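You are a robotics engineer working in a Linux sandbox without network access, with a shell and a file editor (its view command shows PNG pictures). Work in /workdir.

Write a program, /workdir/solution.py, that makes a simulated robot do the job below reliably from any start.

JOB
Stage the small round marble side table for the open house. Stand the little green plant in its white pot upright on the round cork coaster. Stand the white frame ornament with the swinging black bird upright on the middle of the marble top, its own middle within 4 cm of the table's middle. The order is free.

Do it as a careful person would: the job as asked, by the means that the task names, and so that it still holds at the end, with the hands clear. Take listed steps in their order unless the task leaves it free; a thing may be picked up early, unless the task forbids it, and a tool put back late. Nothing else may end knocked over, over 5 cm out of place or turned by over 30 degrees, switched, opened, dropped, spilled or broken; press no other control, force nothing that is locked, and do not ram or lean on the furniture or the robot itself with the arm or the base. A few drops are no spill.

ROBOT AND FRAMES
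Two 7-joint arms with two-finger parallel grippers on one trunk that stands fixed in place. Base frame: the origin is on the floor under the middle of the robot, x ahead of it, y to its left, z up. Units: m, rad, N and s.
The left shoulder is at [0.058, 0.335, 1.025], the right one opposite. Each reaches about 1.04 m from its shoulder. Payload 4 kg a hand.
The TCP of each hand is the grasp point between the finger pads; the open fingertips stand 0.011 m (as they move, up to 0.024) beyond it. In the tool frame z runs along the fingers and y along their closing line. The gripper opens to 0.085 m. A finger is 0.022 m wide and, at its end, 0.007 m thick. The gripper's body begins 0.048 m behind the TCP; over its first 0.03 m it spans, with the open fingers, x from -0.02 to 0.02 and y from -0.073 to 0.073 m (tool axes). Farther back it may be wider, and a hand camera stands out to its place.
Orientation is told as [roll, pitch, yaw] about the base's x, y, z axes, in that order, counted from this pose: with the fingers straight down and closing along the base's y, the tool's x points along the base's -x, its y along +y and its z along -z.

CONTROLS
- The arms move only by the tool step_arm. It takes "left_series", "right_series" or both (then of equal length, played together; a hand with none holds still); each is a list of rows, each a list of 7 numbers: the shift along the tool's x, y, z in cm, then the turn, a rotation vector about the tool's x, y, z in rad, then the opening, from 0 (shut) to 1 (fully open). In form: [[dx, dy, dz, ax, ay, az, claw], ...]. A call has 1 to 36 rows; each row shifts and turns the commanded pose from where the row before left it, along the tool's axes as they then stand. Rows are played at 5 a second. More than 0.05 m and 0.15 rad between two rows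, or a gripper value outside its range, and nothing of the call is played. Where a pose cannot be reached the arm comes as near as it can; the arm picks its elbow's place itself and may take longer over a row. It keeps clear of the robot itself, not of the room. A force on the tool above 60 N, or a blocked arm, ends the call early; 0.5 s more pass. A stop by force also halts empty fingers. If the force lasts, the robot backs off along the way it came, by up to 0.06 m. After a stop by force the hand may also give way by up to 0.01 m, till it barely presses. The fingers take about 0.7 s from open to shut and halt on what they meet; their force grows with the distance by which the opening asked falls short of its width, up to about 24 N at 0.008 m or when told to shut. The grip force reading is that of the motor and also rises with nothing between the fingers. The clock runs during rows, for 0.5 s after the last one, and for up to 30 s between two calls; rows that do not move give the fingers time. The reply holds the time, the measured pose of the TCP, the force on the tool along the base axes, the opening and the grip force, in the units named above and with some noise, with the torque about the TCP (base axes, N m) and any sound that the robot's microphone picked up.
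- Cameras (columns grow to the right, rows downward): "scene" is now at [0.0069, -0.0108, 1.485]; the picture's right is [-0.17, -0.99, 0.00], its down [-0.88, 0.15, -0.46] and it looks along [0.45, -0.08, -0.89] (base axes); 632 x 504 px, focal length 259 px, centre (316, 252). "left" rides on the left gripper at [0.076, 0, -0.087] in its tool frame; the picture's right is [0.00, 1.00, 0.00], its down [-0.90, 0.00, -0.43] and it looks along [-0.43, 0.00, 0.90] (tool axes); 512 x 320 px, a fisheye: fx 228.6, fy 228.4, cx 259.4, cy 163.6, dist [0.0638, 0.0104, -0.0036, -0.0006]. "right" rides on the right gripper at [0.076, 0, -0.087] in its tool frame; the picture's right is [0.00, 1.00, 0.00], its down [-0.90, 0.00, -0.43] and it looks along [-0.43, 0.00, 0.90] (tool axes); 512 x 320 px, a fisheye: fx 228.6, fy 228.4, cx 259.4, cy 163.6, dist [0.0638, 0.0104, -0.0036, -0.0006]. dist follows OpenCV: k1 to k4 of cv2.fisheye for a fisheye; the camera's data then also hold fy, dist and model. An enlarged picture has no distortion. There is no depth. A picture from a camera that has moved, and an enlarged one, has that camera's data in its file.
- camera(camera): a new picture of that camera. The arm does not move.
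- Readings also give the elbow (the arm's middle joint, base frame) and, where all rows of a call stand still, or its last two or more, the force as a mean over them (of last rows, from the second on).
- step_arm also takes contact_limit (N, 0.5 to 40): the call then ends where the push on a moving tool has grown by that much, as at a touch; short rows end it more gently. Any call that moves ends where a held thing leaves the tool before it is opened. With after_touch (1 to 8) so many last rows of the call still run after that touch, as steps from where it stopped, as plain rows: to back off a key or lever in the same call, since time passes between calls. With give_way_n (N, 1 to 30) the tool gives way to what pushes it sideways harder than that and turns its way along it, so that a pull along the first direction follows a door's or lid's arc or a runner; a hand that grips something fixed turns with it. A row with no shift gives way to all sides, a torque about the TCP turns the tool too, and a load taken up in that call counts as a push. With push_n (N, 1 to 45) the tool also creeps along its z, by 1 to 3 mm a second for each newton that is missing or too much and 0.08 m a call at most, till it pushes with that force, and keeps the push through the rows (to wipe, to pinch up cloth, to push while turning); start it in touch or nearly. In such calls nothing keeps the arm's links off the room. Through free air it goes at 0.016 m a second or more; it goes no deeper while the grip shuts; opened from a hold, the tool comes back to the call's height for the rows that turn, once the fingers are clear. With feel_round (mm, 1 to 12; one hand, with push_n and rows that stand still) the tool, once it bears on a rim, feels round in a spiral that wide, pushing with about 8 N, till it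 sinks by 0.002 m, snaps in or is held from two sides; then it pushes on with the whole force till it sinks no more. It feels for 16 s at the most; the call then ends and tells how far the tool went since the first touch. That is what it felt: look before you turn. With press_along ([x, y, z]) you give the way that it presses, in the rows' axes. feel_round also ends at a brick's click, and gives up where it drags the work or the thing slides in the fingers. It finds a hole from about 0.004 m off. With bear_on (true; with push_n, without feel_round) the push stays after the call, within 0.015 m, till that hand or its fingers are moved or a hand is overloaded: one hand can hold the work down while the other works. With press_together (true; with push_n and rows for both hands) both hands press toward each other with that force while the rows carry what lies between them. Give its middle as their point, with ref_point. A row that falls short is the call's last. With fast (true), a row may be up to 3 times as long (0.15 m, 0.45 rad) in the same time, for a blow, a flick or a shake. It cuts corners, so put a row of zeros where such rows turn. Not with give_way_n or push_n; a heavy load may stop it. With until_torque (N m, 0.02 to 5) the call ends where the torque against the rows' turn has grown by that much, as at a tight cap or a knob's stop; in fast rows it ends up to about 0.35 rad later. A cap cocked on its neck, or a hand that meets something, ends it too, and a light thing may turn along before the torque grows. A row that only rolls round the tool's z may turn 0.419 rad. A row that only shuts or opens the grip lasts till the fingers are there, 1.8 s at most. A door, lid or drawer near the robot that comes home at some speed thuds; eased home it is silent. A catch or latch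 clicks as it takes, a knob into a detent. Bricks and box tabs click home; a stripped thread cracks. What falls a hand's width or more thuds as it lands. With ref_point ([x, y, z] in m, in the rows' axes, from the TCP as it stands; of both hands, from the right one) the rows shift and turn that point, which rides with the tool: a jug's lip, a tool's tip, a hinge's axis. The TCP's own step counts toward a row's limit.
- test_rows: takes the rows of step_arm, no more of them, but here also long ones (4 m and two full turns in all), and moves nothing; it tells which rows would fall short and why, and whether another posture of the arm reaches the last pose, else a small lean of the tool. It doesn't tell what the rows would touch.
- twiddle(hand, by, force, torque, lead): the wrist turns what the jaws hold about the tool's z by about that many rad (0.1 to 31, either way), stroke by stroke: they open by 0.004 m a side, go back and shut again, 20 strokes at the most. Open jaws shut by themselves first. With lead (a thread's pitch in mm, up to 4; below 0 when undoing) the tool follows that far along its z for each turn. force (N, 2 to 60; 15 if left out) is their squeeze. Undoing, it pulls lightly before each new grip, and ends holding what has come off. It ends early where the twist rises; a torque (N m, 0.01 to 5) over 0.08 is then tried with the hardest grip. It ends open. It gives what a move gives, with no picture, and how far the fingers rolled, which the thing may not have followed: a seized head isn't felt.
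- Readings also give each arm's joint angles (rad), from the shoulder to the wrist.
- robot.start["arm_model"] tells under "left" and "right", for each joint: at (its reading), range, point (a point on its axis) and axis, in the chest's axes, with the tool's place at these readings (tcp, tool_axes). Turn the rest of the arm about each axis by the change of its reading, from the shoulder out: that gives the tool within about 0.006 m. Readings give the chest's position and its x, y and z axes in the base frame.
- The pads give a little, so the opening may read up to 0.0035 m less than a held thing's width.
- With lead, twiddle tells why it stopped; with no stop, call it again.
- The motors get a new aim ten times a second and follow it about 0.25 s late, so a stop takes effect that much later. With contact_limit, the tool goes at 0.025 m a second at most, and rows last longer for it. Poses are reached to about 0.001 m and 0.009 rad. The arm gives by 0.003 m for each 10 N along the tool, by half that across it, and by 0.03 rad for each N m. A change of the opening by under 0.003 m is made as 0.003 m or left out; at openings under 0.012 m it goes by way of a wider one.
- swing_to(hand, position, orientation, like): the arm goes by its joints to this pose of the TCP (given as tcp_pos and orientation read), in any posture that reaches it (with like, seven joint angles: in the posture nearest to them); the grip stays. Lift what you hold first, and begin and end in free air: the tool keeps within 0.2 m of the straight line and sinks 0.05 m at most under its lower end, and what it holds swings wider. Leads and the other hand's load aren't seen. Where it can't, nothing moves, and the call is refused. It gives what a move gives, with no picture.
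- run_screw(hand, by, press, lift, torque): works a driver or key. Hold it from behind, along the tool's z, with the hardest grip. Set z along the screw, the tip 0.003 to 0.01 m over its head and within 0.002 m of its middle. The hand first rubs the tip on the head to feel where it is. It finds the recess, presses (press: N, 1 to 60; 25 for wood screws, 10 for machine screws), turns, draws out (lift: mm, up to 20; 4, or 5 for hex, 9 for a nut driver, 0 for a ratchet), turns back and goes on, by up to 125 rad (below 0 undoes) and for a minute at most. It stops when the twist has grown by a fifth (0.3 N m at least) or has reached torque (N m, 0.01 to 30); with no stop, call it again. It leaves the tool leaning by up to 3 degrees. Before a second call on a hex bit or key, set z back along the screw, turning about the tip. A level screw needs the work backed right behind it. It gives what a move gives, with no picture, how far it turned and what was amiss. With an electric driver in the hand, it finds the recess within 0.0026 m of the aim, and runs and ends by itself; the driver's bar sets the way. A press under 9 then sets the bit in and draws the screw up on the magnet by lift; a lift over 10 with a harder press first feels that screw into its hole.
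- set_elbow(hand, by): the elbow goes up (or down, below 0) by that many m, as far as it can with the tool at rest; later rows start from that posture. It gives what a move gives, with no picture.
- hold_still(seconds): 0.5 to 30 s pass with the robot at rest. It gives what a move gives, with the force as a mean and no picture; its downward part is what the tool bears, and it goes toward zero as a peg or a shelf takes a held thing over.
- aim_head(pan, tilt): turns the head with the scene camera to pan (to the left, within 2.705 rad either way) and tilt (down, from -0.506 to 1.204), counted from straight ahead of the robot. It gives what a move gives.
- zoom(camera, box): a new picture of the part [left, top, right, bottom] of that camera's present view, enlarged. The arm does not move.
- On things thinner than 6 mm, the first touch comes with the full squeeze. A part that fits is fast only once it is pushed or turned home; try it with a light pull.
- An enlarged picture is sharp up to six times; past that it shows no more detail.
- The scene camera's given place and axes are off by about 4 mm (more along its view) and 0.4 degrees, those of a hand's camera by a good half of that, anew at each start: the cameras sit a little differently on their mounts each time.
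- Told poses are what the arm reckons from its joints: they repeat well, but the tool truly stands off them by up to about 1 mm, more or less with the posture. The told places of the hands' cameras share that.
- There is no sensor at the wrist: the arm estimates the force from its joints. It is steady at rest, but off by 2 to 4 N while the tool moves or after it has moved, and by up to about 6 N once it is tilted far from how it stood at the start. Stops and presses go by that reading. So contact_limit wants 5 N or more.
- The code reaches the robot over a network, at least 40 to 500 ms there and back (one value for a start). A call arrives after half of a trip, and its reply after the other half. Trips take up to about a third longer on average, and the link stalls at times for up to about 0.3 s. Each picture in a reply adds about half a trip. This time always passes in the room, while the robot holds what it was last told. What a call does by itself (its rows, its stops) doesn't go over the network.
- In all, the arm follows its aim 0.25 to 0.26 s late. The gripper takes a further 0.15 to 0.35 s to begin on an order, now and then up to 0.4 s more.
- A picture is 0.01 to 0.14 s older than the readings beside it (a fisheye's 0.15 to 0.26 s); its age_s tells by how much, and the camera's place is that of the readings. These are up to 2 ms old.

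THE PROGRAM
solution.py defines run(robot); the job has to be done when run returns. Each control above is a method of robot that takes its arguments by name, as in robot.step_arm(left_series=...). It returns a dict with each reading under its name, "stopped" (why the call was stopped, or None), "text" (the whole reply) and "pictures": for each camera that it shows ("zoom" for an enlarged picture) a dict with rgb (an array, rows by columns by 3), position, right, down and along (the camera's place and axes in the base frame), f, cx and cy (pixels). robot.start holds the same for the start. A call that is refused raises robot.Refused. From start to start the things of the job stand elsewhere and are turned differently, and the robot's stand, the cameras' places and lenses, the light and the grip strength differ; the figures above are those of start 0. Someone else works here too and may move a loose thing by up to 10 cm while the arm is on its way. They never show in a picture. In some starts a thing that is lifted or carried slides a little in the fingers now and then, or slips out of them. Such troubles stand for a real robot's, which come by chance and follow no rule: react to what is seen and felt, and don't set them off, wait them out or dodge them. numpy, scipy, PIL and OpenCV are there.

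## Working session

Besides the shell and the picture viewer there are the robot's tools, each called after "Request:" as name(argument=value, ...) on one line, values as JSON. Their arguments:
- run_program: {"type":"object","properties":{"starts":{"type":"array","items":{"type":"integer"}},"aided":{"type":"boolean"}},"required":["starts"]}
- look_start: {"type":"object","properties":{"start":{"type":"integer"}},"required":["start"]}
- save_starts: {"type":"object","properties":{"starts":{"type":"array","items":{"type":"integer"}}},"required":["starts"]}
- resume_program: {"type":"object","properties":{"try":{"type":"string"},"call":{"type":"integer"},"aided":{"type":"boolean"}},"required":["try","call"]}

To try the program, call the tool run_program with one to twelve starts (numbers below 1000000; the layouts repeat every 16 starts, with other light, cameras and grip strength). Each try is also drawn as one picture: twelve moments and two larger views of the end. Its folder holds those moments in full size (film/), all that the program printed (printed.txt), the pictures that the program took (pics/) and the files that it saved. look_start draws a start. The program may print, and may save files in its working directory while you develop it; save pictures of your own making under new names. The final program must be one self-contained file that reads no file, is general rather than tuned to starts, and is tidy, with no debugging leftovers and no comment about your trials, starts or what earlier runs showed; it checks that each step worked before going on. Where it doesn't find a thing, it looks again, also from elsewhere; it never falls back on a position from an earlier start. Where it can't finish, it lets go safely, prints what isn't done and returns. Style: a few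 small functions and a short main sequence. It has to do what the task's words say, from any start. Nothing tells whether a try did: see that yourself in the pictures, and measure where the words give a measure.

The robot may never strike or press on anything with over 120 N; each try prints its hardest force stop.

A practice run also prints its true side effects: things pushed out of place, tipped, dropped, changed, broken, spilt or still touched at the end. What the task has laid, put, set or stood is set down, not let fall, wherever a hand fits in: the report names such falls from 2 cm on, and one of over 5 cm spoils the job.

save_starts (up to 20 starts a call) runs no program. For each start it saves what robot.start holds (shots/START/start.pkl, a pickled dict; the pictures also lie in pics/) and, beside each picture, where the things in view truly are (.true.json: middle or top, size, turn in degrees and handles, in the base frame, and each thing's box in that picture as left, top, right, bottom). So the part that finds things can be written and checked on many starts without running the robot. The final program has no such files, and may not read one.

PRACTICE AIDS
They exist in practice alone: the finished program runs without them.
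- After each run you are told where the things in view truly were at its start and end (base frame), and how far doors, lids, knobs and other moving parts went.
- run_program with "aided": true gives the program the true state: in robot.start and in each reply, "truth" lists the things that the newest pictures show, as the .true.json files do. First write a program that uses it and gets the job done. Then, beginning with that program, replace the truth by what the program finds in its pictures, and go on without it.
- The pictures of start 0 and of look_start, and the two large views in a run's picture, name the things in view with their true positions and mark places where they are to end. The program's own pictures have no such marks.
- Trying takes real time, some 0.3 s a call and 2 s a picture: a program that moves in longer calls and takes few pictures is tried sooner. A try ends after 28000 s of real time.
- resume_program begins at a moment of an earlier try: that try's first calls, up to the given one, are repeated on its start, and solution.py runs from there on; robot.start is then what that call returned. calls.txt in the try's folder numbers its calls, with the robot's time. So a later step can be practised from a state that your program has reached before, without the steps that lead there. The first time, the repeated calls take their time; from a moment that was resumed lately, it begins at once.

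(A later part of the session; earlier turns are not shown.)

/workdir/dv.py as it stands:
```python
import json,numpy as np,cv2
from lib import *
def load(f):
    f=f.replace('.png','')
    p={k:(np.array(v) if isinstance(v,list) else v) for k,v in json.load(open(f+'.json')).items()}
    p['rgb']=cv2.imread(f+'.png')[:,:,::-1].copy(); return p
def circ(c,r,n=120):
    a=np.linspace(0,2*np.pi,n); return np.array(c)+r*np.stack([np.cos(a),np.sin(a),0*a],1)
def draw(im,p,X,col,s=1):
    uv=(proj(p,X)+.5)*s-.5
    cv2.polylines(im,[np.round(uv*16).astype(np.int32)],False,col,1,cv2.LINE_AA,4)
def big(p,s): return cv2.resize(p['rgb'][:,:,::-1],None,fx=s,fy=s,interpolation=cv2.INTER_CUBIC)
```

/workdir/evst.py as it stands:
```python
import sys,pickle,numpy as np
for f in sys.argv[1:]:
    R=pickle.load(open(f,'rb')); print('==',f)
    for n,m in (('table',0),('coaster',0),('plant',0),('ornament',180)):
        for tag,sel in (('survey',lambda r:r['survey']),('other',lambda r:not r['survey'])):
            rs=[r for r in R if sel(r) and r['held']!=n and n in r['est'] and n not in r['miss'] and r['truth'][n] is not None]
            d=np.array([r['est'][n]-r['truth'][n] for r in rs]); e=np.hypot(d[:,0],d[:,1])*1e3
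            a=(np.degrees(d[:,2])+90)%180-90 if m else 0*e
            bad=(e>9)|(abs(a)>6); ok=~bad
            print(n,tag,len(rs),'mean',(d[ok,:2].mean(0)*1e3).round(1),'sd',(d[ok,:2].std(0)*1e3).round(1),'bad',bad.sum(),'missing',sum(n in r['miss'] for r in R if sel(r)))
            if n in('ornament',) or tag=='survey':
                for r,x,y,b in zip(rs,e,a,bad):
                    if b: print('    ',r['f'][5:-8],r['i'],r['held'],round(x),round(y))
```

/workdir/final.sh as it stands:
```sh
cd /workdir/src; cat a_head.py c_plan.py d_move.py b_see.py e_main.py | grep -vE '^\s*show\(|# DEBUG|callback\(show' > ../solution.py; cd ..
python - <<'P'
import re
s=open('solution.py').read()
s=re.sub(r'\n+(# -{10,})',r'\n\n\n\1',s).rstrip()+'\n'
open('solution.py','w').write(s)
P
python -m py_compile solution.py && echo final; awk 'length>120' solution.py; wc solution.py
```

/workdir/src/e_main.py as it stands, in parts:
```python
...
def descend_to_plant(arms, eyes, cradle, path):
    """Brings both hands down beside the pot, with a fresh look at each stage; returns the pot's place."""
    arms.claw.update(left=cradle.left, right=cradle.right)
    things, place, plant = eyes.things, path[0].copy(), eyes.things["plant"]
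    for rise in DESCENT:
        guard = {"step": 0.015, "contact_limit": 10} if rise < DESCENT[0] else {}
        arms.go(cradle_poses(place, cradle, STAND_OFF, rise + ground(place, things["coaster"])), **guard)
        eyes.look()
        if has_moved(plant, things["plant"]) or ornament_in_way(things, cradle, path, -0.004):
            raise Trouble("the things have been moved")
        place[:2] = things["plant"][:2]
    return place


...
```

Request:
run_program(starts=[332,333,334,335,416,420,423,424,428,429,430,431], aided=false)

```text
start 332: the program ran to its end; ended at 334 s after 194 calls; force stops 0; side effects: none; picture: runs/043_start332/film.png
truly, at the start (base frame, m): potted succulent middle [0.459, 0.104, 0.605], turned -45.0 degrees; coaster top [0.483, -0.159, 0.536], turned -166.0 degrees; swing ornament middle [0.63, 0.023, 0.659], turned 34.0 degrees; marble side table top [0.542, -0.016, 0.53], turned -45.0 degrees; bird swing middle [0.631, 0.023, 0.634], turned to -1.9 degrees (shut -70.0, open 70.0); coaster middle [0.483, -0.159, 0.533], turned -166.0 degrees; marble side table middle [0.542, -0.016, 0.265], turned -45.0 degrees
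truly, at the end (base frame, m): potted succulent middle [0.482, -0.154, 0.611], turned -67.0 degrees; swing ornament middle [0.55, -0.013, 0.659], turned 22.0 degrees; marble side table top [0.542, -0.016, 0.53], turned -45.0 degrees; bird swing middle [0.551, -0.014, 0.634], turned to -1.9 degrees (shut -70.0, open 70.0); coaster middle [0.483, -0.159, 0.533], turned -166.0 degrees
truly, parts that move: bird swing turns from -70 (shut) to 70 (open) degrees: -1.9 at the start, -2.2 to -0.5 on the way, -1.9 at the end
Looking again: the things have been moved.
Looking again: the ornament is in the plant's way.
Looking again: the ornament has slid down in the fingers.
Done: the plant stands on the middle of the coaster.
Done: the ornament stands on the middle of the table.

start 333: the program ran to its end; ended at 222 s after 137 calls; force stops 0; side effects: none; picture: runs/043_start333/film.png
truly, at the start (base frame, m): potted succulent middle [0.704, 0.062, 0.605], turned -172.0 degrees; coaster top [0.619, -0.095, 0.536], turned -45.0 degrees; swing ornament middle [0.767, -0.116, 0.659], turned -137.0 degrees; marble side table top [0.753, -0.034, 0.53], turned -45.0 degrees; bird swing middle [0.766, -0.115, 0.634], turned to -1.9 degrees (shut -70.0, open 70.0); coaster middle [0.619, -0.095, 0.533], turned -45.0 degrees
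truly, at the end (base frame, m): potted succulent middle [0.621, -0.1, 0.611], turned -179.0 degrees; swing ornament middle [0.756, -0.032, 0.659], turned -106.0 degrees; marble side table top [0.753, -0.034, 0.53], turned -45.0 degrees; bird swing middle [0.756, -0.033, 0.634], turned to -1.7 degrees (shut -70.0, open 70.0); coaster middle [0.618, -0.095, 0.533], turned -45.0 degrees
truly, parts that move: bird swing turns from -70 (shut) to 70 (open) degrees: -1.9 at the start, -2.2 to -1.5 on the way, -1.7 at the end
Looking again: the ornament has slid down in the fingers.
Done: the plant stands on the middle of the coaster.
Done: the ornament stands on the middle of the table.

start 334: the program ran to its end; ended at 185 s after 123 calls; force stops 0; side effects: none; picture: runs/043_start334/film.png
truly, at the start (base frame, m): potted succulent middle [0.534, 0.093, 0.605], turned 42.0 degrees; coaster top [0.425, -0.118, 0.536], turned -43.0 degrees; swing ornament middle [0.632, -0.078, 0.659], turned 48.0 degrees; marble side table top [0.495, 0.026, 0.53], turned -45.0 degrees; bird swing middle [0.633, -0.078, 0.634], turned to -1.9 degrees (shut -70.0, open 70.0); marble side table middle [0.495, 0.026, 0.265], turned -45.0 degrees; coaster middle [0.425, -0.118, 0.533], turned -43.0 degrees
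truly, at the end (base frame, m): potted succulent middle [0.424, -0.111, 0.611], turned 30.0 degrees; swing ornament middle [0.5, 0.027, 0.659], turned 23.0 degrees; marble side table top [0.495, 0.026, 0.53], turned -45.0 degrees; bird swing middle [0.501, 0.027, 0.634], turned to -1.4 degrees (shut -70.0, open 70.0); coaster middle [0.425, -0.118, 0.533], turned -43.0 degrees
truly, parts that move: bird swing turns from -70 (shut) to 70 (open) degrees: -1.9 at the start, -1.9 to -0.3 on the way, -1.4 at the end
Done: the plant stands on the middle of the coaster.
Done: the ornament stands on the middle of the table.

start 335: the program ran to its end; ended at 250 s after 144 calls; force stops 0; side effects: none; picture: runs/043_start335/film.png
truly, at the start (base frame, m): potted succulent middle [0.591, 0.044, 0.605], turned -149.0 degrees; coaster top [0.48, -0.107, 0.536], turned 118.0 degrees; swing ornament middle [0.684, -0.065, 0.659], turned 45.0 degrees; marble side table top [0.585, 0.002, 0.53], turned -45.0 degrees; coaster middle [0.48, -0.107, 0.533], turned 118.0 degrees; bird swing middle [0.685, -0.066, 0.634], turned to -1.9 degrees (shut -70.0, open 70.0)
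truly, at the end (base frame, m): potted succulent middle [0.482, -0.113, 0.611], turned -166.0 degrees; swing ornament middle [0.582, 0.001, 0.659], turned 93.0 degrees; marble side table top [0.585, 0.002, 0.53], turned -45.0 degrees; bird swing middle [0.581, 0.001, 0.634], turned to -1.1 degrees (shut -70.0, open 70.0); coaster middle [0.48, -0.106, 0.533], turned 118.0 degrees
truly, parts that move: bird swing turns from -70 (shut) to 70 (open) degrees: -1.9 at the start, -2.9 to -1.1 on the way, -1.1 at the end
Done: the plant stands on the middle of the coaster.
Done: the ornament stands on the middle of the table.

start 416: the program ran to its end; ended at 238 s after 146 calls; force stops 0; side effects: none; picture: runs/043_start416/film.png
truly, at the start (base frame, m): potted succulent middle [0.486, 0.114, 0.605], turned -45.0 degrees; coaster top [0.527, -0.054, 0.536], turned 35.0 degrees; swing ornament middle [0.637, 0.065, 0.659], turned 46.0 degrees; marble side table top [0.569, -0.006, 0.53], turned -45.0 degrees; bird swing middle [0.638, 0.064, 0.634], turned to -1.9 degrees (shut -70.0, open 70.0); coaster middle [0.527, -0.054, 0.533], turned 35.0 degrees
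truly, at the end (base frame, m): potted succulent middle [0.534, -0.056, 0.611], turned -38.0 degrees; swing ornament middle [0.586, 0.014, 0.659], turned -33.0 degrees; marble side table top [0.569, -0.006, 0.53], turned -45.0 degrees; bird swing middle [0.586, 0.014, 0.634], turned to -1.7 degrees (shut -70.0, open 70.0); coaster middle [0.531, -0.065, 0.533], turned 33.0 degrees
truly, parts that move: bird swing turns from -70 (shut) to 70 (open) degrees: -1.9 at the start, -1.9 to -0.5 on the way, -1.7 at the end
Looking again: the hands lost their hold on the pot.
Done: the plant stands on the middle of the coaster.
Done: the ornament stands on the middle of the table.

start 420: the program ran to its end; ended at 183 s after 113 calls; force stops 0; side effects: none; picture: runs/043_start420/film.png
truly, at the start (base frame, m): potted succulent middle [0.737, 0.05, 0.605], turned 48.0 degrees; coaster top [0.636, -0.075, 0.536], turned -32.0 degrees; swing ornament middle [0.805, -0.081, 0.659], turned -143.0 degrees; marble side table top [0.681, -0.033, 0.53], turned -45.0 degrees; bird swing middle [0.804, -0.081, 0.634], turned to -1.9 degrees (shut -70.0, open 70.0); coaster middle [0.636, -0.075, 0.533], turned -32.0 degrees; marble side table middle [0.681, -0.033, 0.265], turned -45.0 degrees
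truly, at the end (base frame, m): potted succulent middle [0.635, -0.075, 0.611], turned 53.0 degrees; swing ornament middle [0.704, -0.014, 0.659], turned -55.0 degrees; bird swing middle [0.704, -0.014, 0.634], turned to -1.4 degrees (shut -70.0, open 70.0); coaster middle [0.635, -0.075, 0.533], turned -32.0 degrees
truly, parts that move: bird swing turns from -70 (shut) to 70 (open) degrees: -1.9 at the start, -2.8 to -1.4 on the way, -1.4 at the end
Done: the plant stands on the middle of the coaster.
Done: the ornament stands on the middle of the table.

start 423: the program ran to its end; ended at 153 s after 114 calls; force stops 0; side effects: none; picture: runs/043_start423/film.png
truly, at the start (base frame, m): potted succulent middle [0.597, 0.111, 0.605], turned -16.0 degrees; coaster top [0.523, -0.072, 0.536], turned -17.0 degrees; swing ornament middle [0.728, -0.014, 0.659], turned -127.0 degrees; marble side table top [0.605, 0.043, 0.53], turned -45.0 degrees; bird swing middle [0.727, -0.014, 0.634], turned to -1.9 degrees (shut -70.0, open 70.0); coaster middle [0.523, -0.072, 0.533], turned -17.0 degrees; marble side table middle [0.605, 0.043, 0.265], turned -45.0 degrees
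truly, at the end (base frame, m): potted succulent middle [0.518, -0.074, 0.611], turned -21.0 degrees; swing ornament middle [0.603, 0.044, 0.659], turned -71.0 degrees; marble side table top [0.605, 0.043, 0.53], turned -45.0 degrees; bird swing middle [0.604, 0.043, 0.634], turned to -1.5 degrees (shut -70.0, open 70.0); coaster middle [0.523, -0.071, 0.533], turned -17.0 degrees
truly, parts that move: bird swing turns from -70 (shut) to 70 (open) degrees: -1.9 at the start, -2.1 to -1.4 on the way, -1.5 at the end
Done: the plant stands on the middle of the coaster.
Done: the ornament stands on the middle of the table.

start 424: the program ran to its end; ended at 218 s after 146 calls; force stops 0; side effects: none; picture: runs/043_start424/film.png
truly, at the start (base frame, m): potted succulent middle [0.447, 0.111, 0.605], turned -45.0 degrees; coaster top [0.494, -0.119, 0.536], turned 122.0 degrees; swing ornament middle [0.624, 0.005, 0.659], turned 54.0 degrees; marble side table top [0.53, -0.009, 0.53], turned -45.0 degrees; coaster middle [0.494, -0.119, 0.533], turned 122.0 degrees; bird swing middle [0.625, 0.005, 0.634], turned to -1.9 degrees (shut -70.0, open 70.0)
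truly, at the end (base frame, m): potted succulent middle [0.495, -0.112, 0.611], turned -58.0 degrees; swing ornament middle [0.53, -0.004, 0.659], turned -5.0 degrees; marble side table top [0.53, -0.009, 0.53], turned -45.0 degrees; bird swing middle [0.531, -0.004, 0.634], turned to -1.5 degrees (shut -70.0, open 70.0); coaster middle [0.494, -0.119, 0.533], turned 122.0 degrees
truly, parts that move: bird swing turns from -70 (shut) to 70 (open) degrees: -1.9 at the start, -1.9 to -0.7 on the way, -1.5 at the end
Looking again: the ornament has slid down in the fingers.
Done: the plant stands on the middle of the coaster.
Done: the ornament stands on the middle of the table.

start 428: the program ran to its end; ended at 210 s after 116 calls; force stops 0; side effects: none; picture: runs/043_start428/film.png
truly, at the start (base frame, m): potted succulent middle [0.459, 0.104, 0.605], turned -45.0 degrees; coaster top [0.483, -0.159, 0.536], turned -166.0 degrees; swing ornament middle [0.63, 0.024, 0.659], turned 34.0 degrees; marble side table top [0.542, -0.016, 0.53], turned -45.0 degrees; bird swing middle [0.631, 0.023, 0.634], turned to -1.9 degrees (shut -70.0, open 70.0); coaster middle [0.483, -0.159, 0.533], turned -166.0 degrees; white cushion middle [0.99, -0.533, 0.616]
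truly, at the end (base frame, m): potted succulent middle [0.488, -0.156, 0.611], turned -69.0 degrees; swing ornament middle [0.55, -0.011, 0.659], turned 22.0 degrees; marble side table top [0.542, -0.016, 0.53], turned -45.0 degrees; bird swing middle [0.55, -0.011, 0.634], turned to -1.4 degrees (shut -70.0, open 70.0); coaster middle [0.483, -0.159, 0.533], turned -166.0 degrees
truly, parts that move: bird swing turns from -70 (shut) to 70 (open) degrees: -1.9 at the start, -1.9 to -1.3 on the way, -1.4 at the end
Done: the plant stands on the middle of the coaster.
Done: the ornament stands on the middle of the table.

start 429: the program ran to its end; ended at 149 s after 109 calls; force stops 0; side effects: none; picture: runs/043_start429/film.png
truly, at the start (base frame, m): potted succulent middle [0.704, 0.062, 0.605], turned -172.0 degrees; coaster top [0.619, -0.095, 0.536], turned -45.0 degrees; swing ornament middle [0.767, -0.116, 0.659], turned -137.0 degrees; marble side table top [0.753, -0.034, 0.53], turned -45.0 degrees; bird swing middle [0.766, -0.115, 0.634], turned to -1.9 degrees (shut -70.0, open 70.0); coaster middle [0.619, -0.095, 0.533], turned -45.0 degrees
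truly, at the end (base frame, m): potted succulent middle [0.618, -0.106, 0.611], turned -179.0 degrees; swing ornament middle [0.756, -0.031, 0.659], turned -105.0 degrees; marble side table top [0.753, -0.034, 0.53], turned -45.0 degrees; bird swing middle [0.756, -0.032, 0.634], turned to -1.7 degrees (shut -70.0, open 70.0); coaster middle [0.618, -0.096, 0.533], turned -45.0 degrees
truly, parts that move: bird swing turns from -70 (shut) to 70 (open) degrees: -1.9 at the start, -2.3 to -1.3 on the way, -1.7 at the end
Done: the plant stands on the middle of the coaster.
Done: the ornament stands on the middle of the table.

start 430: the program ran to its end; ended at 274 s after 153 calls; force stops 0; side effects: none; picture: runs/043_start430/film.png
truly, at the start (base frame, m): potted succulent middle [0.534, 0.093, 0.605], turned 42.0 degrees; coaster top [0.425, -0.118, 0.536], turned -43.0 degrees; swing ornament middle [0.632, -0.078, 0.659], turned 48.0 degrees; marble side table top [0.495, 0.026, 0.53], turned -45.0 degrees; bird swing middle [0.633, -0.078, 0.634], turned to -1.9 degrees (shut -70.0, open 70.0); coaster middle [0.425, -0.118, 0.533], turned -43.0 degrees
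truly, at the end (base frame, m): potted succulent middle [0.421, -0.109, 0.611], turned 29.0 degrees; swing ornament middle [0.5, 0.025, 0.659], turned 18.0 degrees; marble side table top [0.495, 0.026, 0.53], turned -45.0 degrees; bird swing middle [0.501, 0.025, 0.634], turned to -1.7 degrees (shut -70.0, open 70.0); coaster middle [0.424, -0.118, 0.533], turned -43.0 degrees
truly, parts that move: bird swing turns from -70 (shut) to 70 (open) degrees: -1.9 at the start, -1.9 to -0.1 on the way, -1.7 at the end
Looking again: the ornament has slid down in the fingers.
Done: the plant stands on the middle of the coaster.
Done: the ornament stands on the middle of the table.

start 431: the program ran to its end; ended at 210 s after 142 calls; force stops 0; side effects: none; picture: runs/043_start431/film.png
truly, at the start (base frame, m): potted succulent middle [0.591, 0.043, 0.605], turned -149.0 degrees; coaster top [0.48, -0.107, 0.536], turned 118.0 degrees; swing ornament middle [0.684, -0.066, 0.659], turned 45.0 degrees; marble side table top [0.585, 0.002, 0.53], turned -45.0 degrees; bird swing middle [0.685, -0.066, 0.634], turned to -1.9 degrees (shut -70.0, open 70.0); coaster middle [0.48, -0.107, 0.533], turned 118.0 degrees; marble side table middle [0.585, 0.002, 0.265], turned -45.0 degrees
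truly, at the end (base frame, m): potted succulent middle [0.486, -0.11, 0.611], turned -172.0 degrees; swing ornament middle [0.591, 0.004, 0.659], turned 96.0 degrees; marble side table top [0.585, 0.002, 0.53], turned -45.0 degrees; bird swing middle [0.59, 0.004, 0.634], turned to -1.5 degrees (shut -70.0, open 70.0); coaster middle [0.479, -0.106, 0.533], turned 118.0 degrees
truly, parts that move: bird swing turns from -70 (shut) to 70 (open) degrees: -1.9 at the start, -1.9 to -0.4 on the way, -1.5 at the end
Done: the plant stands on the middle of the coaster.
Done: the ornament stands on the middle of the table.
```

```bash
cd /workdir; cat ev.txt; python evst.py ev_new2.pkl
```

```text
Traceback (most recent call last):
  File "/workdir/evst.py", line 3, in <module>
    R=pickle.load(open(f,'rb')); print('==',f)
                  ~~~~^^^^^^^^
FileNotFoundError: [Errno 2] No such file or directory: 'ev_new2.pkl'
```

View /workdir/runs/042_start320/film.png

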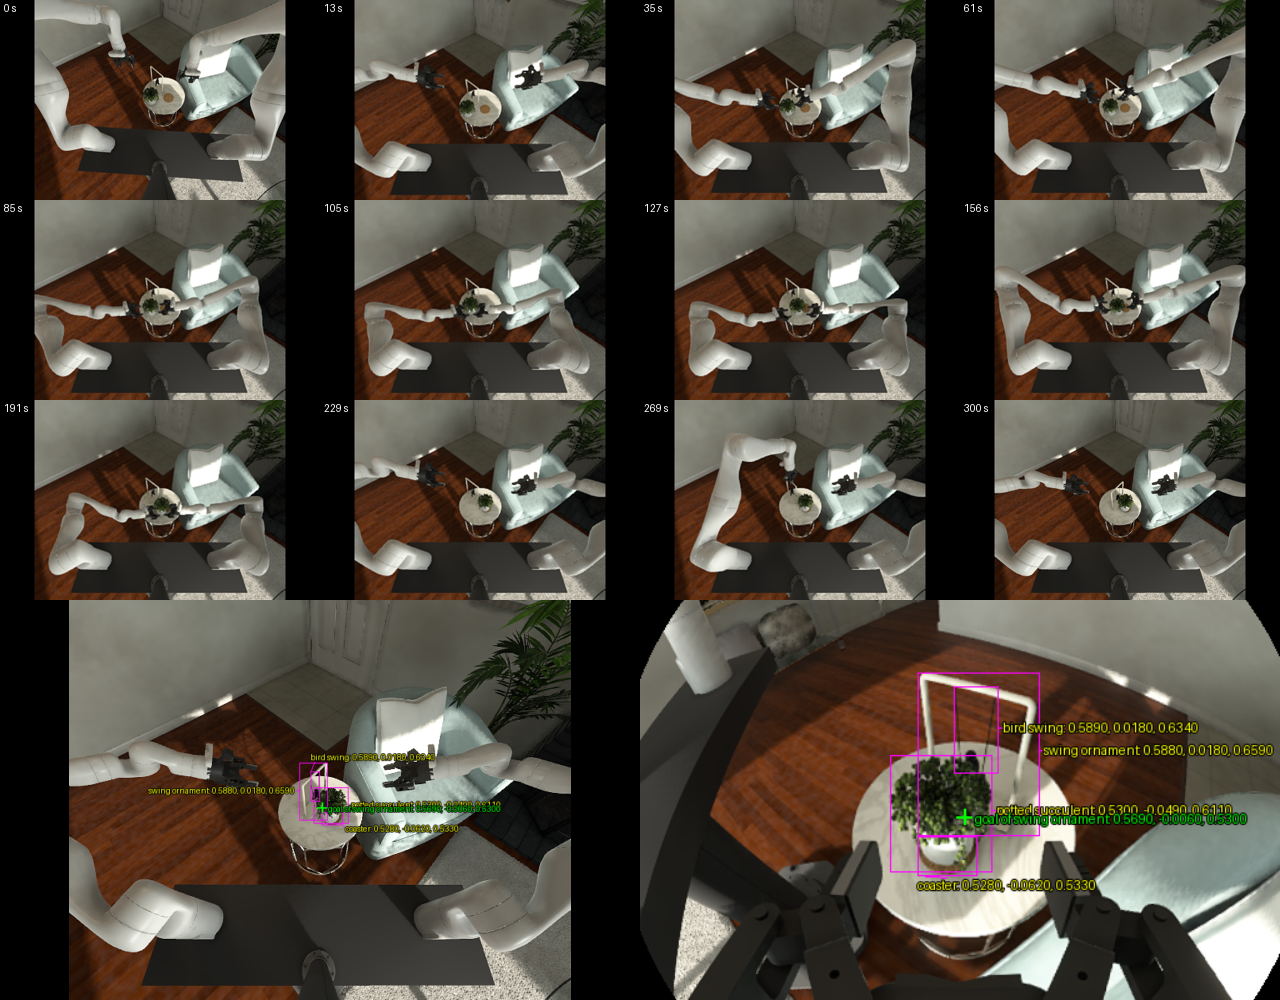

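```bash
cd /workdir; cp solution.py sol_043.py; for i in $(seq 55); do [ -f ev_new2.pkl ] && break; sleep 10; done; python evst.py ev_new2.pkl
```

```text
== ev_new2.pkl
table survey 198 mean [-0.9  0.7] sd [1.8 2. ] bad 0 missing 0
table other 951 mean [-0.9  0.7] sd [1.8 2. ] bad 0 missing 0
coaster survey 100 mean [0.1 0.1] sd [1.9 1.8] bad 0 missing 98
coaster other 330 mean [0.6 0.1] sd [1.8 1.7] bad 0 missing 621
plant survey 198 mean [-0.3 -0.5] sd [2.7 2.6] bad 1 missing 0
     031_start0 17 None 13 0
plant other 601 mean [-0.7 -0.3] sd [2.5 2.3] bad 5 missing 80
ornament survey 198 mean [-3.2 -0.7] sd [1.7 2.5] bad 0 missing 0
ornament other 557 mean [-3.3 -0.9] sd [2.3 2.2] bad 12 missing 333
     031_start0 20 None 10 -2
     033_start112 21 None 10 1
     033_start112 22 None 10 1
     033_start112 28 None 10 0
     033_start112 57 None 9 0
     033_start112 58 None 9 1
     033_start112 63 None 11 1
     033_start112 71 None 9 1
     033_start112 74 None 14 2
     033_start112 77 None 9 3
     033_start112 82 None 10 1
     033_start112 83 None 9 1
```

Request:
run_program(starts=[1601,1602,1603,1604,1605,1606,1609,1610,1611,1613,1614,1615], aided=false)

```text
start 1601: the program ran to its end; ended at 147 s after 111 calls; force stops 0; side effects: none; picture: runs/044_start1601/film.png
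truly, at the start (base frame, m): potted succulent middle [0.481, 0.133, 0.605], turned -45.0 degrees; coaster top [0.43, -0.048, 0.536], turned -45.0 degrees; swing ornament middle [0.629, -0.092, 0.659], turned -69.0 degrees; marble side table top [0.564, 0.013, 0.53], turned -45.0 degrees; bird swing middle [0.629, -0.092, 0.634], turned to -1.9 degrees (shut -70.0, open 70.0); coaster middle [0.43, -0.048, 0.533], turned -45.0 degrees; marble side table middle [0.564, 0.013, 0.265], turned -45.0 degrees
truly, at the end (base frame, m): potted succulent middle [0.432, -0.043, 0.611], turned -44.0 degrees; swing ornament middle [0.568, 0.009, 0.659], turned -71.0 degrees; marble side table top [0.564, 0.013, 0.53], turned -45.0 degrees; bird swing middle [0.568, 0.009, 0.634], turned to -1.5 degrees (shut -70.0, open 70.0); coaster middle [0.43, -0.048, 0.533], turned -45.0 degrees
truly, parts that move: bird swing turns from -70 (shut) to 70 (open) degrees: -1.9 at the start, -2.3 to -1.5 on the way, -1.5 at the end
Done: the plant stands on the middle of the coaster.
Done: the ornament stands on the middle of the table.

start 1602: the program ran to its end; ended at 161 s after 113 calls; force stops 0; side effects: none; picture: runs/044_start1602/film.png
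truly, at the start (base frame, m): potted succulent middle [0.475, 0.115, 0.605], turned 36.0 degrees; coaster top [0.416, -0.049, 0.536], turned -76.0 degrees; swing ornament middle [0.618, -0.075, 0.659], turned -149.0 degrees; marble side table top [0.532, 0.045, 0.53], turned -45.0 degrees; bird swing middle [0.617, -0.074, 0.634], turned to -1.9 degrees (shut -70.0, open 70.0); coaster middle [0.416, -0.049, 0.533], turned -76.0 degrees
truly, at the end (base frame, m): potted succulent middle [0.413, -0.042, 0.611], turned 39.0 degrees; swing ornament middle [0.533, 0.046, 0.659], turned -92.0 degrees; marble side table top [0.532, 0.045, 0.53], turned -45.0 degrees; bird swing middle [0.532, 0.046, 0.634], turned to -1.6 degrees (shut -70.0, open 70.0); coaster middle [0.414, -0.049, 0.533], turned -76.0 degrees
truly, parts that move: bird swing turns from -70 (shut) to 70 (open) degrees: -1.9 at the start, -2.7 to -1.6 on the way, -1.6 at the end
Done: the plant stands on the middle of the coaster.
Done: the ornament stands on the middle of the table.

start 1603: the program ran to its end; ended at 205 s after 112 calls; force stops 0; side effects: none; picture: runs/044_start1603/film.png
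truly, at the start (base frame, m): potted succulent middle [0.718, 0.231, 0.605], turned 155.0 degrees; coaster top [0.659, 0.061, 0.536], turned -45.0 degrees; swing ornament middle [0.878, 0.137, 0.659], turned 36.0 degrees; marble side table top [0.754, 0.172, 0.53], turned -45.0 degrees; coaster middle [0.659, 0.061, 0.533], turned -45.0 degrees
truly, at the end (base frame, m): potted succulent middle [0.658, 0.054, 0.611], turned 155.0 degrees; swing ornament middle [0.759, 0.167, 0.659], turned 0.0 degrees; marble side table top [0.754, 0.172, 0.53], turned -45.0 degrees; bird swing middle [0.759, 0.167, 0.634], turned to -1.4 degrees (shut -70.0, open 70.0); coaster middle [0.658, 0.061, 0.533], turned -45.0 degrees
truly, parts that move: bird swing turns from -70 (shut) to 70 (open) degrees: -1.9 at the start, -1.9 to -0.4 on the way, -1.4 at the end
Done: the plant stands on the middle of the coaster.
Done: the ornament stands on the middle of the table.

start 1604: the program ran to its end; ended at 170 s after 115 calls; force stops 0; side effects: none; picture: runs/044_start1604/film.png
truly, at the start (base frame, m): potted succulent middle [0.737, 0.05, 0.605], turned 48.0 degrees; coaster top [0.636, -0.075, 0.536], turned -32.0 degrees; swing ornament middle [0.805, -0.081, 0.659], turned -143.0 degrees; marble side table top [0.681, -0.033, 0.53], turned -45.0 degrees; bird swing middle [0.804, -0.081, 0.634], turned to -1.9 degrees (shut -70.0, open 70.0); coaster middle [0.636, -0.075, 0.533], turned -32.0 degrees
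truly, at the end (base frame, m): potted succulent middle [0.632, -0.074, 0.611], turned 39.0 degrees; swing ornament middle [0.701, -0.01, 0.659], turned -56.0 degrees; bird swing middle [0.701, -0.01, 0.634], turned to -1.8 degrees (shut -70.0, open 70.0); coaster middle [0.635, -0.075, 0.533], turned -32.0 degrees
truly, parts that move: bird swing turns from -70 (shut) to 70 (open) degrees: -1.9 at the start, -2.5 to -1.7 on the way, -1.8 at the end
Done: the plant stands on the middle of the coaster.
Done: the ornament stands on the middle of the table.

start 1605: the program ran to its end; ended at 211 s after 113 calls; force stops 0; side effects: none; picture: runs/044_start1605/film.png
truly, at the start (base frame, m): potted succulent middle [0.665, 0.242, 0.605], turned 128.0 degrees; coaster top [0.567, 0.102, 0.536], turned 68.0 degrees; swing ornament middle [0.782, 0.143, 0.659], turned 41.0 degrees; marble side table top [0.654, 0.142, 0.53], turned -45.0 degrees; coaster middle [0.567, 0.102, 0.533], turned 68.0 degrees; bird swing middle [0.783, 0.143, 0.634], turned to -1.9 degrees (shut -70.0, open 70.0); marble side table middle [0.654, 0.142, 0.265], turned -45.0 degrees
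truly, at the end (base frame, m): potted succulent middle [0.564, 0.092, 0.611], turned 118.0 degrees; swing ornament middle [0.663, 0.15, 0.659], turned 113.0 degrees; marble side table top [0.654, 0.142, 0.53], turned -45.0 degrees; bird swing middle [0.662, 0.15, 0.634], turned to -1.5 degrees (shut -70.0, open 70.0); coaster middle [0.567, 0.103, 0.533], turned 68.0 degrees
truly, parts that move: bird swing turns from -70 (shut) to 70 (open) degrees: -1.9 at the start, -1.9 to -1 on the way, -1.5 at the end
Done: the plant stands on the middle of the coaster.
Done: the ornament stands on the middle of the table.

start 1606: the program ran to its end; ended at 182 s after 119 calls; force stops 0; side effects: none; picture: runs/044_start1606/film.png
truly, at the start (base frame, m): potted succulent middle [0.645, 0.265, 0.605], turned -144.0 degrees; coaster top [0.636, 0.031, 0.536], turned 121.0 degrees; swing ornament middle [0.802, 0.157, 0.659], turned 147.0 degrees; marble side table top [0.678, 0.166, 0.53], turned -45.0 degrees; coaster middle [0.636, 0.031, 0.533], turned 121.0 degrees; bird swing middle [0.802, 0.158, 0.634], turned to -1.9 degrees (shut -70.0, open 70.0)
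truly, at the end (base frame, m): potted succulent middle [0.632, 0.023, 0.611], turned -178.0 degrees; swing ornament middle [0.677, 0.168, 0.659], turned 147.0 degrees; marble side table top [0.678, 0.166, 0.53], turned -45.0 degrees; bird swing middle [0.677, 0.167, 0.634], turned to -1.4 degrees (shut -70.0, open 70.0); coaster middle [0.635, 0.031, 0.533], turned 121.0 degrees
truly, parts that move: bird swing turns from -70 (shut) to 70 (open) degrees: -1.9 at the start, -1.9 to -0.4 on the way, -1.4 at the end
Done: the plant stands on the middle of the coaster.
Done: the ornament stands on the middle of the table.

start 1609: the program ran to its end; ended at 200 s after 121 calls; force stops 0; side effects: none; picture: runs/044_start1609/film.png
truly, at the start (base frame, m): potted succulent middle [0.501, 0.158, 0.605], turned 44.0 degrees; coaster top [0.479, -0.049, 0.536], turned 42.0 degrees; swing ornament middle [0.622, 0.082, 0.659], turned 64.0 degrees; marble side table top [0.579, 0.069, 0.53], turned -45.0 degrees; bird swing middle [0.623, 0.082, 0.634], turned to -1.9 degrees (shut -70.0, open 70.0); coaster middle [0.479, -0.049, 0.533], turned 42.0 degrees; marble side table middle [0.579, 0.069, 0.265], turned -45.0 degrees
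truly, at the end (base frame, m): potted succulent middle [0.475, -0.046, 0.611], turned 29.0 degrees; swing ornament middle [0.584, 0.07, 0.659], turned 93.0 degrees; marble side table top [0.579, 0.069, 0.53], turned -45.0 degrees; bird swing middle [0.584, 0.07, 0.634], turned to -1.9 degrees (shut -70.0, open 70.0); coaster middle [0.478, -0.049, 0.533], turned 42.0 degrees
truly, parts that move: bird swing turns from -70 (shut) to 70 (open) degrees: -1.9 at the start, -1.9 to 0.1 on the way, -1.9 at the end
Looking again: the things have been moved.
Done: the plant stands on the middle of the coaster.
Done: the ornament stands on the middle of the table.

start 1610: the program ran to its end; ended at 409 s after 234 calls; force stops 0; side effects: none; picture: runs/044_start1610/film.png
truly, at the start (base frame, m): potted succulent middle [0.463, 0.038, 0.605], turned -45.0 degrees; coaster top [0.441, -0.168, 0.536], turned -167.0 degrees; swing ornament middle [0.609, -0.088, 0.659], turned -34.0 degrees; marble side table top [0.546, -0.082, 0.53], turned -45.0 degrees; bird swing middle [0.609, -0.089, 0.634], turned to -1.9 degrees (shut -70.0, open 70.0); marble side table middle [0.546, -0.082, 0.265], turned -45.0 degrees; coaster middle [0.441, -0.168, 0.533], turned -167.0 degrees
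truly, at the end (base frame, m): potted succulent middle [0.447, -0.168, 0.611], turned -20.0 degrees; swing ornament middle [0.55, -0.082, 0.659], turned -34.0 degrees; marble side table top [0.546, -0.082, 0.53], turned -45.0 degrees; bird swing middle [0.551, -0.082, 0.634], turned to -1.2 degrees (shut -70.0, open 70.0); coaster middle [0.441, -0.169, 0.533], turned -167.0 degrees
truly, parts that move: bird swing turns from -70 (shut) to 70 (open) degrees: -1.9 at the start, -3 to -1.2 on the way, -1.2 at the end
Looking again: the things have been moved.
Looking again: the left hand did not reach its place (stopped in row 5 (left hand): the force on the tool changed by as much as was asked; the commanded pose now lies on the row's line, as far along as the tool got).
Looking again: the left hand did not reach its place (stopped in row 5 (left hand): the force on the tool changed by as much as was asked; the commanded pose now lies on the row's line, as far along as the tool got).
Looking again: the hands lost their hold on the pot.
Done: the plant stands on the middle of the coaster.
Done: the ornament stands on the middle of the table.

start 1611: the program ran to its end; ended at 229 s after 151 calls; force stops 0; side effects: none; picture: runs/044_start1611/film.png
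truly, at the start (base frame, m): potted succulent middle [0.562, 0.202, 0.605], turned 73.0 degrees; coaster top [0.479, 0.045, 0.536], turned -45.0 degrees; swing ornament middle [0.653, 0.02, 0.659], turned -138.0 degrees; marble side table top [0.613, 0.105, 0.53], turned -45.0 degrees; bird swing middle [0.652, 0.02, 0.634], turned to -1.9 degrees (shut -70.0, open 70.0); coaster middle [0.479, 0.045, 0.533], turned -45.0 degrees
truly, at the end (base frame, m): potted succulent middle [0.478, 0.044, 0.611], turned 62.0 degrees; swing ornament middle [0.614, 0.11, 0.659], turned -103.0 degrees; marble side table top [0.613, 0.105, 0.53], turned -45.0 degrees; bird swing middle [0.615, 0.11, 0.634], turned to -1.4 degrees (shut -70.0, open 70.0); coaster middle [0.478, 0.045, 0.533], turned -45.0 degrees
truly, parts that move: bird swing turns from -70 (shut) to 70 (open) degrees: -1.9 at the start, -3 to -1.4 on the way, -1.4 at the end
Looking again: the hands lost their hold on the pot.
Done: the plant stands on the middle of the coaster.
Done: the ornament stands on the middle of the table.

start 1613: the program ran to its end; ended at 149 s after 112 calls; force stops 0; side effects: none; picture: runs/044_start1613/film.png
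truly, at the start (base frame, m): potted succulent middle [0.704, 0.062, 0.605], turned -172.0 degrees; coaster top [0.619, -0.095, 0.536], turned -45.0 degrees; swing ornament middle [0.767, -0.116, 0.659], turned -137.0 degrees; marble side table top [0.753, -0.034, 0.53], turned -45.0 degrees; bird swing middle [0.766, -0.115, 0.634], turned to -1.9 degrees (shut -70.0, open 70.0); coaster middle [0.619, -0.095, 0.533], turned -45.0 degrees
truly, at the end (base frame, m): potted succulent middle [0.619, -0.102, 0.611], turned -180.0 degrees; swing ornament middle [0.755, -0.034, 0.659], turned -105.0 degrees; marble side table top [0.753, -0.034, 0.53], turned -45.0 degrees; bird swing middle [0.755, -0.035, 0.634], turned to -1.6 degrees (shut -70.0, open 70.0); coaster middle [0.618, -0.095, 0.533], turned -45.0 degrees
truly, parts that move: bird swing turns from -70 (shut) to 70 (open) degrees: -1.9 at the start, -2 to -1.6 on the way, -1.6 at the end
Done: the plant stands on the middle of the coaster.
Done: the ornament stands on the middle of the table.

start 1614: the program ran to its end; ended at 166 s after 123 calls; force stops 0; side effects: none; picture: runs/044_start1614/film.png
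truly, at the start (base frame, m): potted succulent middle [0.534, 0.093, 0.605], turned 42.0 degrees; coaster top [0.425, -0.118, 0.536], turned -43.0 degrees; swing ornament middle [0.632, -0.078, 0.659], turned 48.0 degrees; marble side table top [0.495, 0.026, 0.53], turned -45.0 degrees; bird swing middle [0.633, -0.078, 0.634], turned to -1.9 degrees (shut -70.0, open 70.0); coaster middle [0.425, -0.118, 0.533], turned -43.0 degrees; marble side table middle [0.495, 0.026, 0.265], turned -45.0 degrees
truly, at the end (base frame, m): potted succulent middle [0.42, -0.111, 0.611], turned 25.0 degrees; swing ornament middle [0.496, 0.027, 0.659], turned 22.0 degrees; marble side table top [0.495, 0.026, 0.53], turned -45.0 degrees; bird swing middle [0.497, 0.027, 0.634], turned to -1.5 degrees (shut -70.0, open 70.0); coaster middle [0.425, -0.118, 0.533], turned -43.0 degrees
truly, parts that move: bird swing turns from -70 (shut) to 70 (open) degrees: -1.9 at the start, -1.9 to -0.4 on the way, -1.5 at the end
Done: the plant stands on the middle of the coaster.
Done: the ornament stands on the middle of the table.

start 1615: the program ran to its end; ended at 257 s after 167 calls; force stops 0; side effects: none; picture: runs/044_start1615/film.png
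truly, at the start (base frame, m): potted succulent middle [0.591, 0.044, 0.605], turned -149.0 degrees; coaster top [0.48, -0.107, 0.536], turned 118.0 degrees; swing ornament middle [0.684, -0.065, 0.659], turned 45.0 degrees; marble side table top [0.585, 0.002, 0.53], turned -45.0 degrees; bird swing middle [0.685, -0.066, 0.634], turned to -1.9 degrees (shut -70.0, open 70.0); coaster middle [0.48, -0.107, 0.533], turned 118.0 degrees; marble side table middle [0.585, 0.002, 0.265], turned -45.0 degrees
truly, at the end (base frame, m): potted succulent middle [0.481, -0.105, 0.611], turned -167.0 degrees; swing ornament middle [0.588, 0.005, 0.659], turned 94.0 degrees; marble side table top [0.585, 0.002, 0.53], turned -45.0 degrees; bird swing middle [0.588, 0.006, 0.634], turned to -1.4 degrees (shut -70.0, open 70.0); coaster middle [0.48, -0.106, 0.533], turned 118.0 degrees
truly, parts that move: bird swing turns from -70 (shut) to 70 (open) degrees: -1.9 at the start, -1.9 to -0.4 on the way, -1.4 at the end
Looking again: the things have been moved.
Looking again: the hands lost their hold on the pot.
Done: the plant stands on the middle of the coaster.
Done: the ornament stands on the middle of the table.
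```

```bash
cd /workdir; grep -v "camera" runs/044_start1610/calls.txt | awk '{printf "%s:%s%s ",$1,substr($4,1,2),""}'; echo; python replay.py runs/044_start1610 0.546 -0.082 | cut -c1-200 | awk '{print $1,$3,$4,$5,$6,$(NF-3),$(NF-2),$(NF-1),$NF}' | head -32
```

```text
1:ai 3:st 4:sw 5:st 6:sw 7:st 8:ai 10:zo 13:st 14:zo 17:st 18:zo 21:st 22:zo 25:st 26:zo 29:st 30:st 31:zo 34:st 35:zo 38:st 39:zo 42:st 43:zo 46:st 47:st 48:st 49:zo 52:st 53:zo 56:st 57:zo 60:st 61:zo 64:st 65:st 66:st 67:zo 70:st 71:zo 74:st 75:zo 78:st 79:zo 82:st 83:zo 86:st 87:zo 90:st 91:st 92:st 93:st 94:zo 97:st 98:st 99:st 100:st 101:st 102:st 103:st 104:zo 107:st 108:zo 111:st 112:zo 115:st 116:zo 119:st 120:zo 123:st 124:zo 127:st 128:st 129:st 130:st 131:st 132:st 133:st 134:st 135:st 136:st 137:zo 140:st 141:zo 144:st 145:zo 148:st 149:zo 152:st 153:zo 156:st 157:zo 160:st 161:st 162:st 163:st 164:zo 167:st 168:zo 171:st 172:zo 175:st 176:zo 179:st 180:zo 183:st 184:zo 187:st 188:zo 191:st 192:st 193:st 194:st 195:st 196:st 197:st 198:zo 201:st 202:sw 203:st 204:zo 207:st 208:zo 211:st 212:zo 215:st 216:st 217:st 218:st 219:zo 222:st 223:st 224:st 225:st 226:st 227:st 228:st 229:st 230:sw 231:st 232:zo 
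table 0.548 -0.085 0. ] array([-0.002, 0.012, 0. ])}
016 [606. -94.] -33.0 2.25 plant [462. 28.] 1.95
021 [605. -91.] -33.0 1.44 plant [462. 30.] 1.97
026 [606. -91.] -33.0 1.54 plant [462. 30.] 1.96
031 [606. -92.] -32.0 1.81 plant [516. 21.] 1.94
037 [606. -94.] -32.0 2.34 plant [516. 22.] 1.86
042 [603. -89.] -34.0 1.35 plant [515. 22.] 1.92
047 [605. -91.] -34.0 1.57 plant [514. 21.] 1.91
052 [604. -91.] -33.0 2.15 plant [514. 21.] 1.88
060 [607. -94.] -33.0 2.27 plant [515. 22.] 1.88
065 [603. -89.] -34.0 1.39 plant [513. 22.] 1.94
070 [606. -92.] -34.0 1.69 plant [515. 22.] 1.89
075 [604. -91.] -33.0 2.07 plant [513. 21.] 1.91
082 [606. -94.] -33.0 2.23 plant [516. 22.] 1.87
088 [605. -91.] -34.0 1.45 plant [513. 23.] 1.9
092 [605. -91.] -33.0 1.64 plant [514. 22.] 1.87
097 [604. -91.] -33.0 2.13 plant [511. 21.] 1.96
102 [604. -92.] -33.0 1.68 plant [511. 21.] 1.63
106 [607. -93.] -34.0 1.27 plant [511. 20.] 0.65
114 [604. -95.] -32.0 0.94 plant [522. 14.] 0.64
126 [607. -94.] -33.0 2.13 plant [493. 18.] 1.77
131 [604. -89.] -34.0 1.37 plant [492. 19.] 1.98
135 [606. -92.] -33.0 1.8 plant [492. 20.] 1.98
140 [603. -92.] -32.0 2.04 plant [492. 17.] 1.94
144 [608. -92.] -34.0 1.4 plant [488. 16.] 1.62
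149 [605. -93.] -33.0 1.0 plant [492. 18.] 0.67
163 [606. -95.] -33.0 2.09 plant [490. 9.] 1.9
168 [606. -92.] -33.0 1.69 plant [491. 10.] 2.02
172 [605. -92.] -33.0 1.88 plant [491. 9.] 1.93
176 [605. -92.] -33.0 2.03 plant [490. 9.] 1.97
181 [608. -92.] -34.0 1.3 plant [493. 10.] 1.64
185 [606. -94.] -33.0 0.98 plant [493. 9.] 0.67
```

View /workdir/runs/044_start1610/film.png

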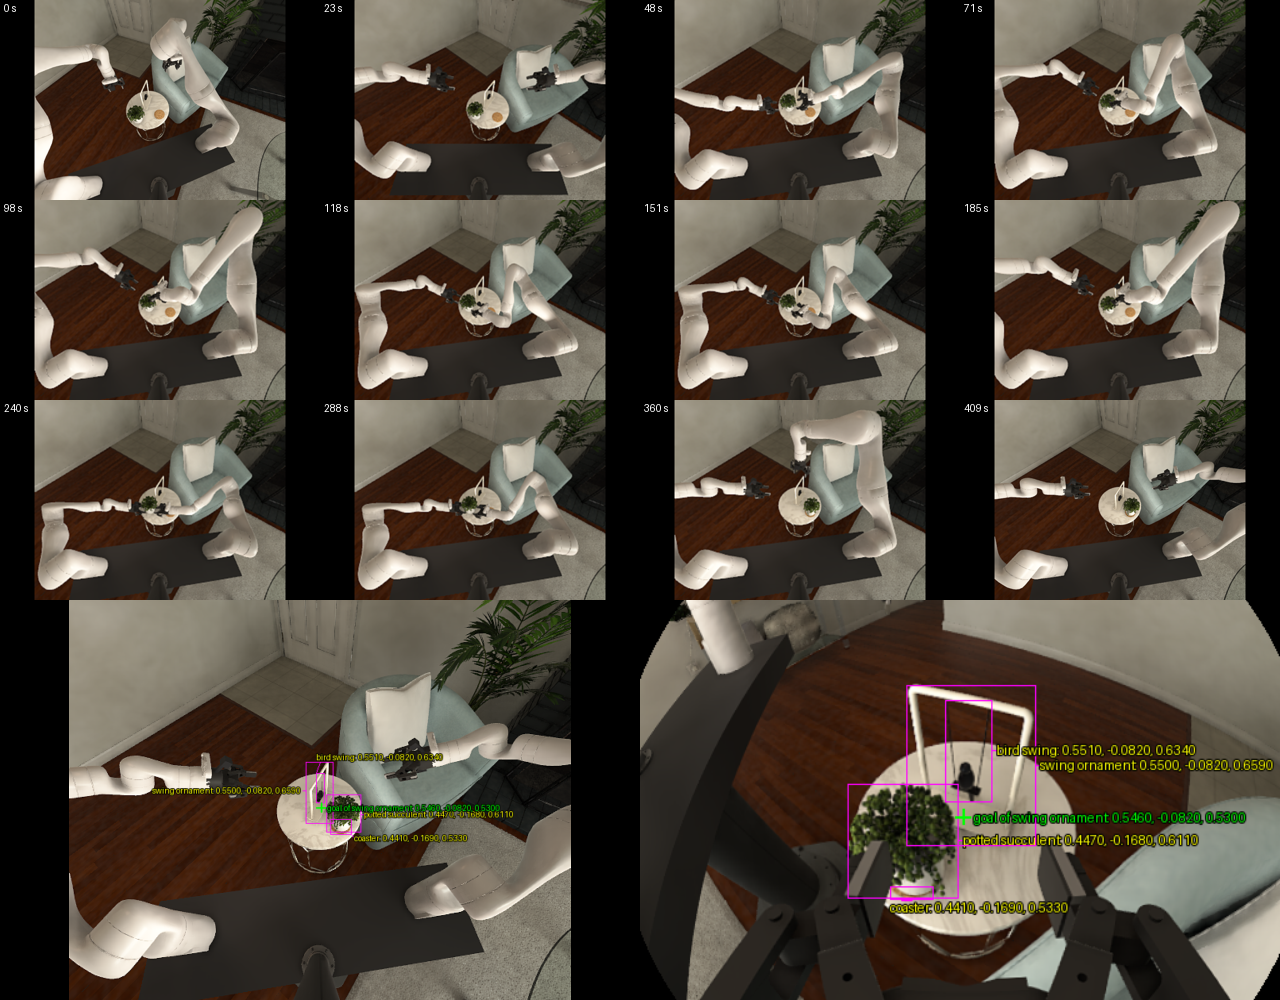

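```bash
cd /workdir; cat > solution.py <<'P'
import numpy as np
def run(robot):
    r=robot.start
    for k in ('stopped','left_tcp_pos','left_orientation','left_contact_force','left_wrist_torque','left_gripper_width','left_elbow','left_joint angles','right_tcp_pos','right_contact_force'): print(k,r.get(k))
    r=robot.hold_still(seconds=1.5); print(r['left_contact_force'],r['left_wrist_torque'],r['right_contact_force'])
    robot.camera(camera='left'); robot.camera(camera='right'); robot.zoom(camera='scene',box=[220,180,420,340])
    for i in range(4):
        r=robot.step_arm(left_series=[[0.4,0,-0.3,0,0,0,r['left_gripper_width']/.085]]*1+[[0,0,0,0,0,0,r['left_gripper_width']/.085]]*3); print(r['left_tcp_pos'],r['left_contact_force'])
P
```

```text
(no output)
```

Request:
resume_program(try="044_start1610", call=46)

```text
start 1610: the program ran to its end; ended at 93 s after 8 calls; force stops 0; side effects: none; picture: runs/045_start1610/film.png
truly, at the start (base frame, m): potted succulent middle [0.463, 0.038, 0.605], turned -45.0 degrees; coaster top [0.441, -0.168, 0.536], turned -167.0 degrees; swing ornament middle [0.609, -0.088, 0.659], turned -34.0 degrees; marble side table top [0.546, -0.082, 0.53], turned -45.0 degrees; bird swing middle [0.609, -0.089, 0.634], turned to -1.9 degrees (shut -70.0, open 70.0); marble side table middle [0.546, -0.082, 0.265], turned -45.0 degrees; coaster middle [0.441, -0.168, 0.533], turned -167.0 degrees
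truly, at the end (base frame, m): potted succulent middle [0.518, 0.029, 0.605], turned -47.0 degrees; coaster top [0.441, -0.168, 0.536], turned -167.0 degrees; swing ornament middle [0.609, -0.088, 0.659], turned -34.0 degrees; marble side table top [0.546, -0.082, 0.53], turned -45.0 degrees; bird swing middle [0.609, -0.089, 0.634], turned to -1.9 degrees (shut -70.0, open 70.0); coaster middle [0.441, -0.168, 0.533], turned -167.0 degrees; marble side table middle [0.546, -0.082, 0.265], turned -45.0 degrees
truly, parts that move: bird swing turns from -70 (shut) to 70 (open) degrees: -1.9 at the start, -1.9 to -1.9 on the way, -1.9 at the end
stopped stopped in row 5 (left hand): the force on the tool changed by as much as was asked; the commanded pose now lies on the row's line, as far along as the tool got
left_tcp_pos [0.5471, 0.1152, 0.6579]
left_orientation [0.014, 0.974, 1.265]
left_contact_force [-2.3, 4.7, -3.7]
left_wrist_torque [-0.64, 0.06, 0.52]
left_gripper_width 0.0596
left_elbow [0.424, 0.5391, 0.988]
left_joint angles [-0.501, 1.672, -1.031, 1.22, 0.3, 0.97, 1.854]
right_tcp_pos [0.4415, -0.0357, 0.6532]
right_contact_force [-1.3, -4.0, -1.3]
[-2.7, 4.9, -5.2] [-0.83, 0.05, 0.58] [-1.3, -4.0, -1.3]
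[0.5468, 0.1141, 0.6623] [-1.8, 3.8, -4.3]
[0.5468, 0.1141, 0.6674] [-1.1, 2.9, -4.8]
[0.5468, 0.114, 0.6726] [-2.0, 3.6, -5.5]
[0.5472, 0.1146, 0.6771] [-3.0, 2.1, -3.9]
```

```bash
cd /workdir; cp sol_043.py solution.py; d=$(ls -d runs/045*); ls $d/pics | tail -8
```

```text
060_left.json
060_left.png
061_right.json
061_right.png
062_zoom.json
062_zoom.png
```

```bash
cd /workdir; sed -i 's/guard = {"step": 0.015, "contact_limit": 10} if rise/guard = {"step": 0.015, "contact_limit": 14} if rise/' src/e_main.py; sh final.sh; diff sol_043.py solution.py
```

```text
final
  940  5137 42777 solution.py
742c742
<         guard = {"step": 0.015, "contact_limit": 10} if rise < DESCENT[0] else {}
---
>         guard = {"step": 0.015, "contact_limit": 14} if rise < DESCENT[0] else {}
```

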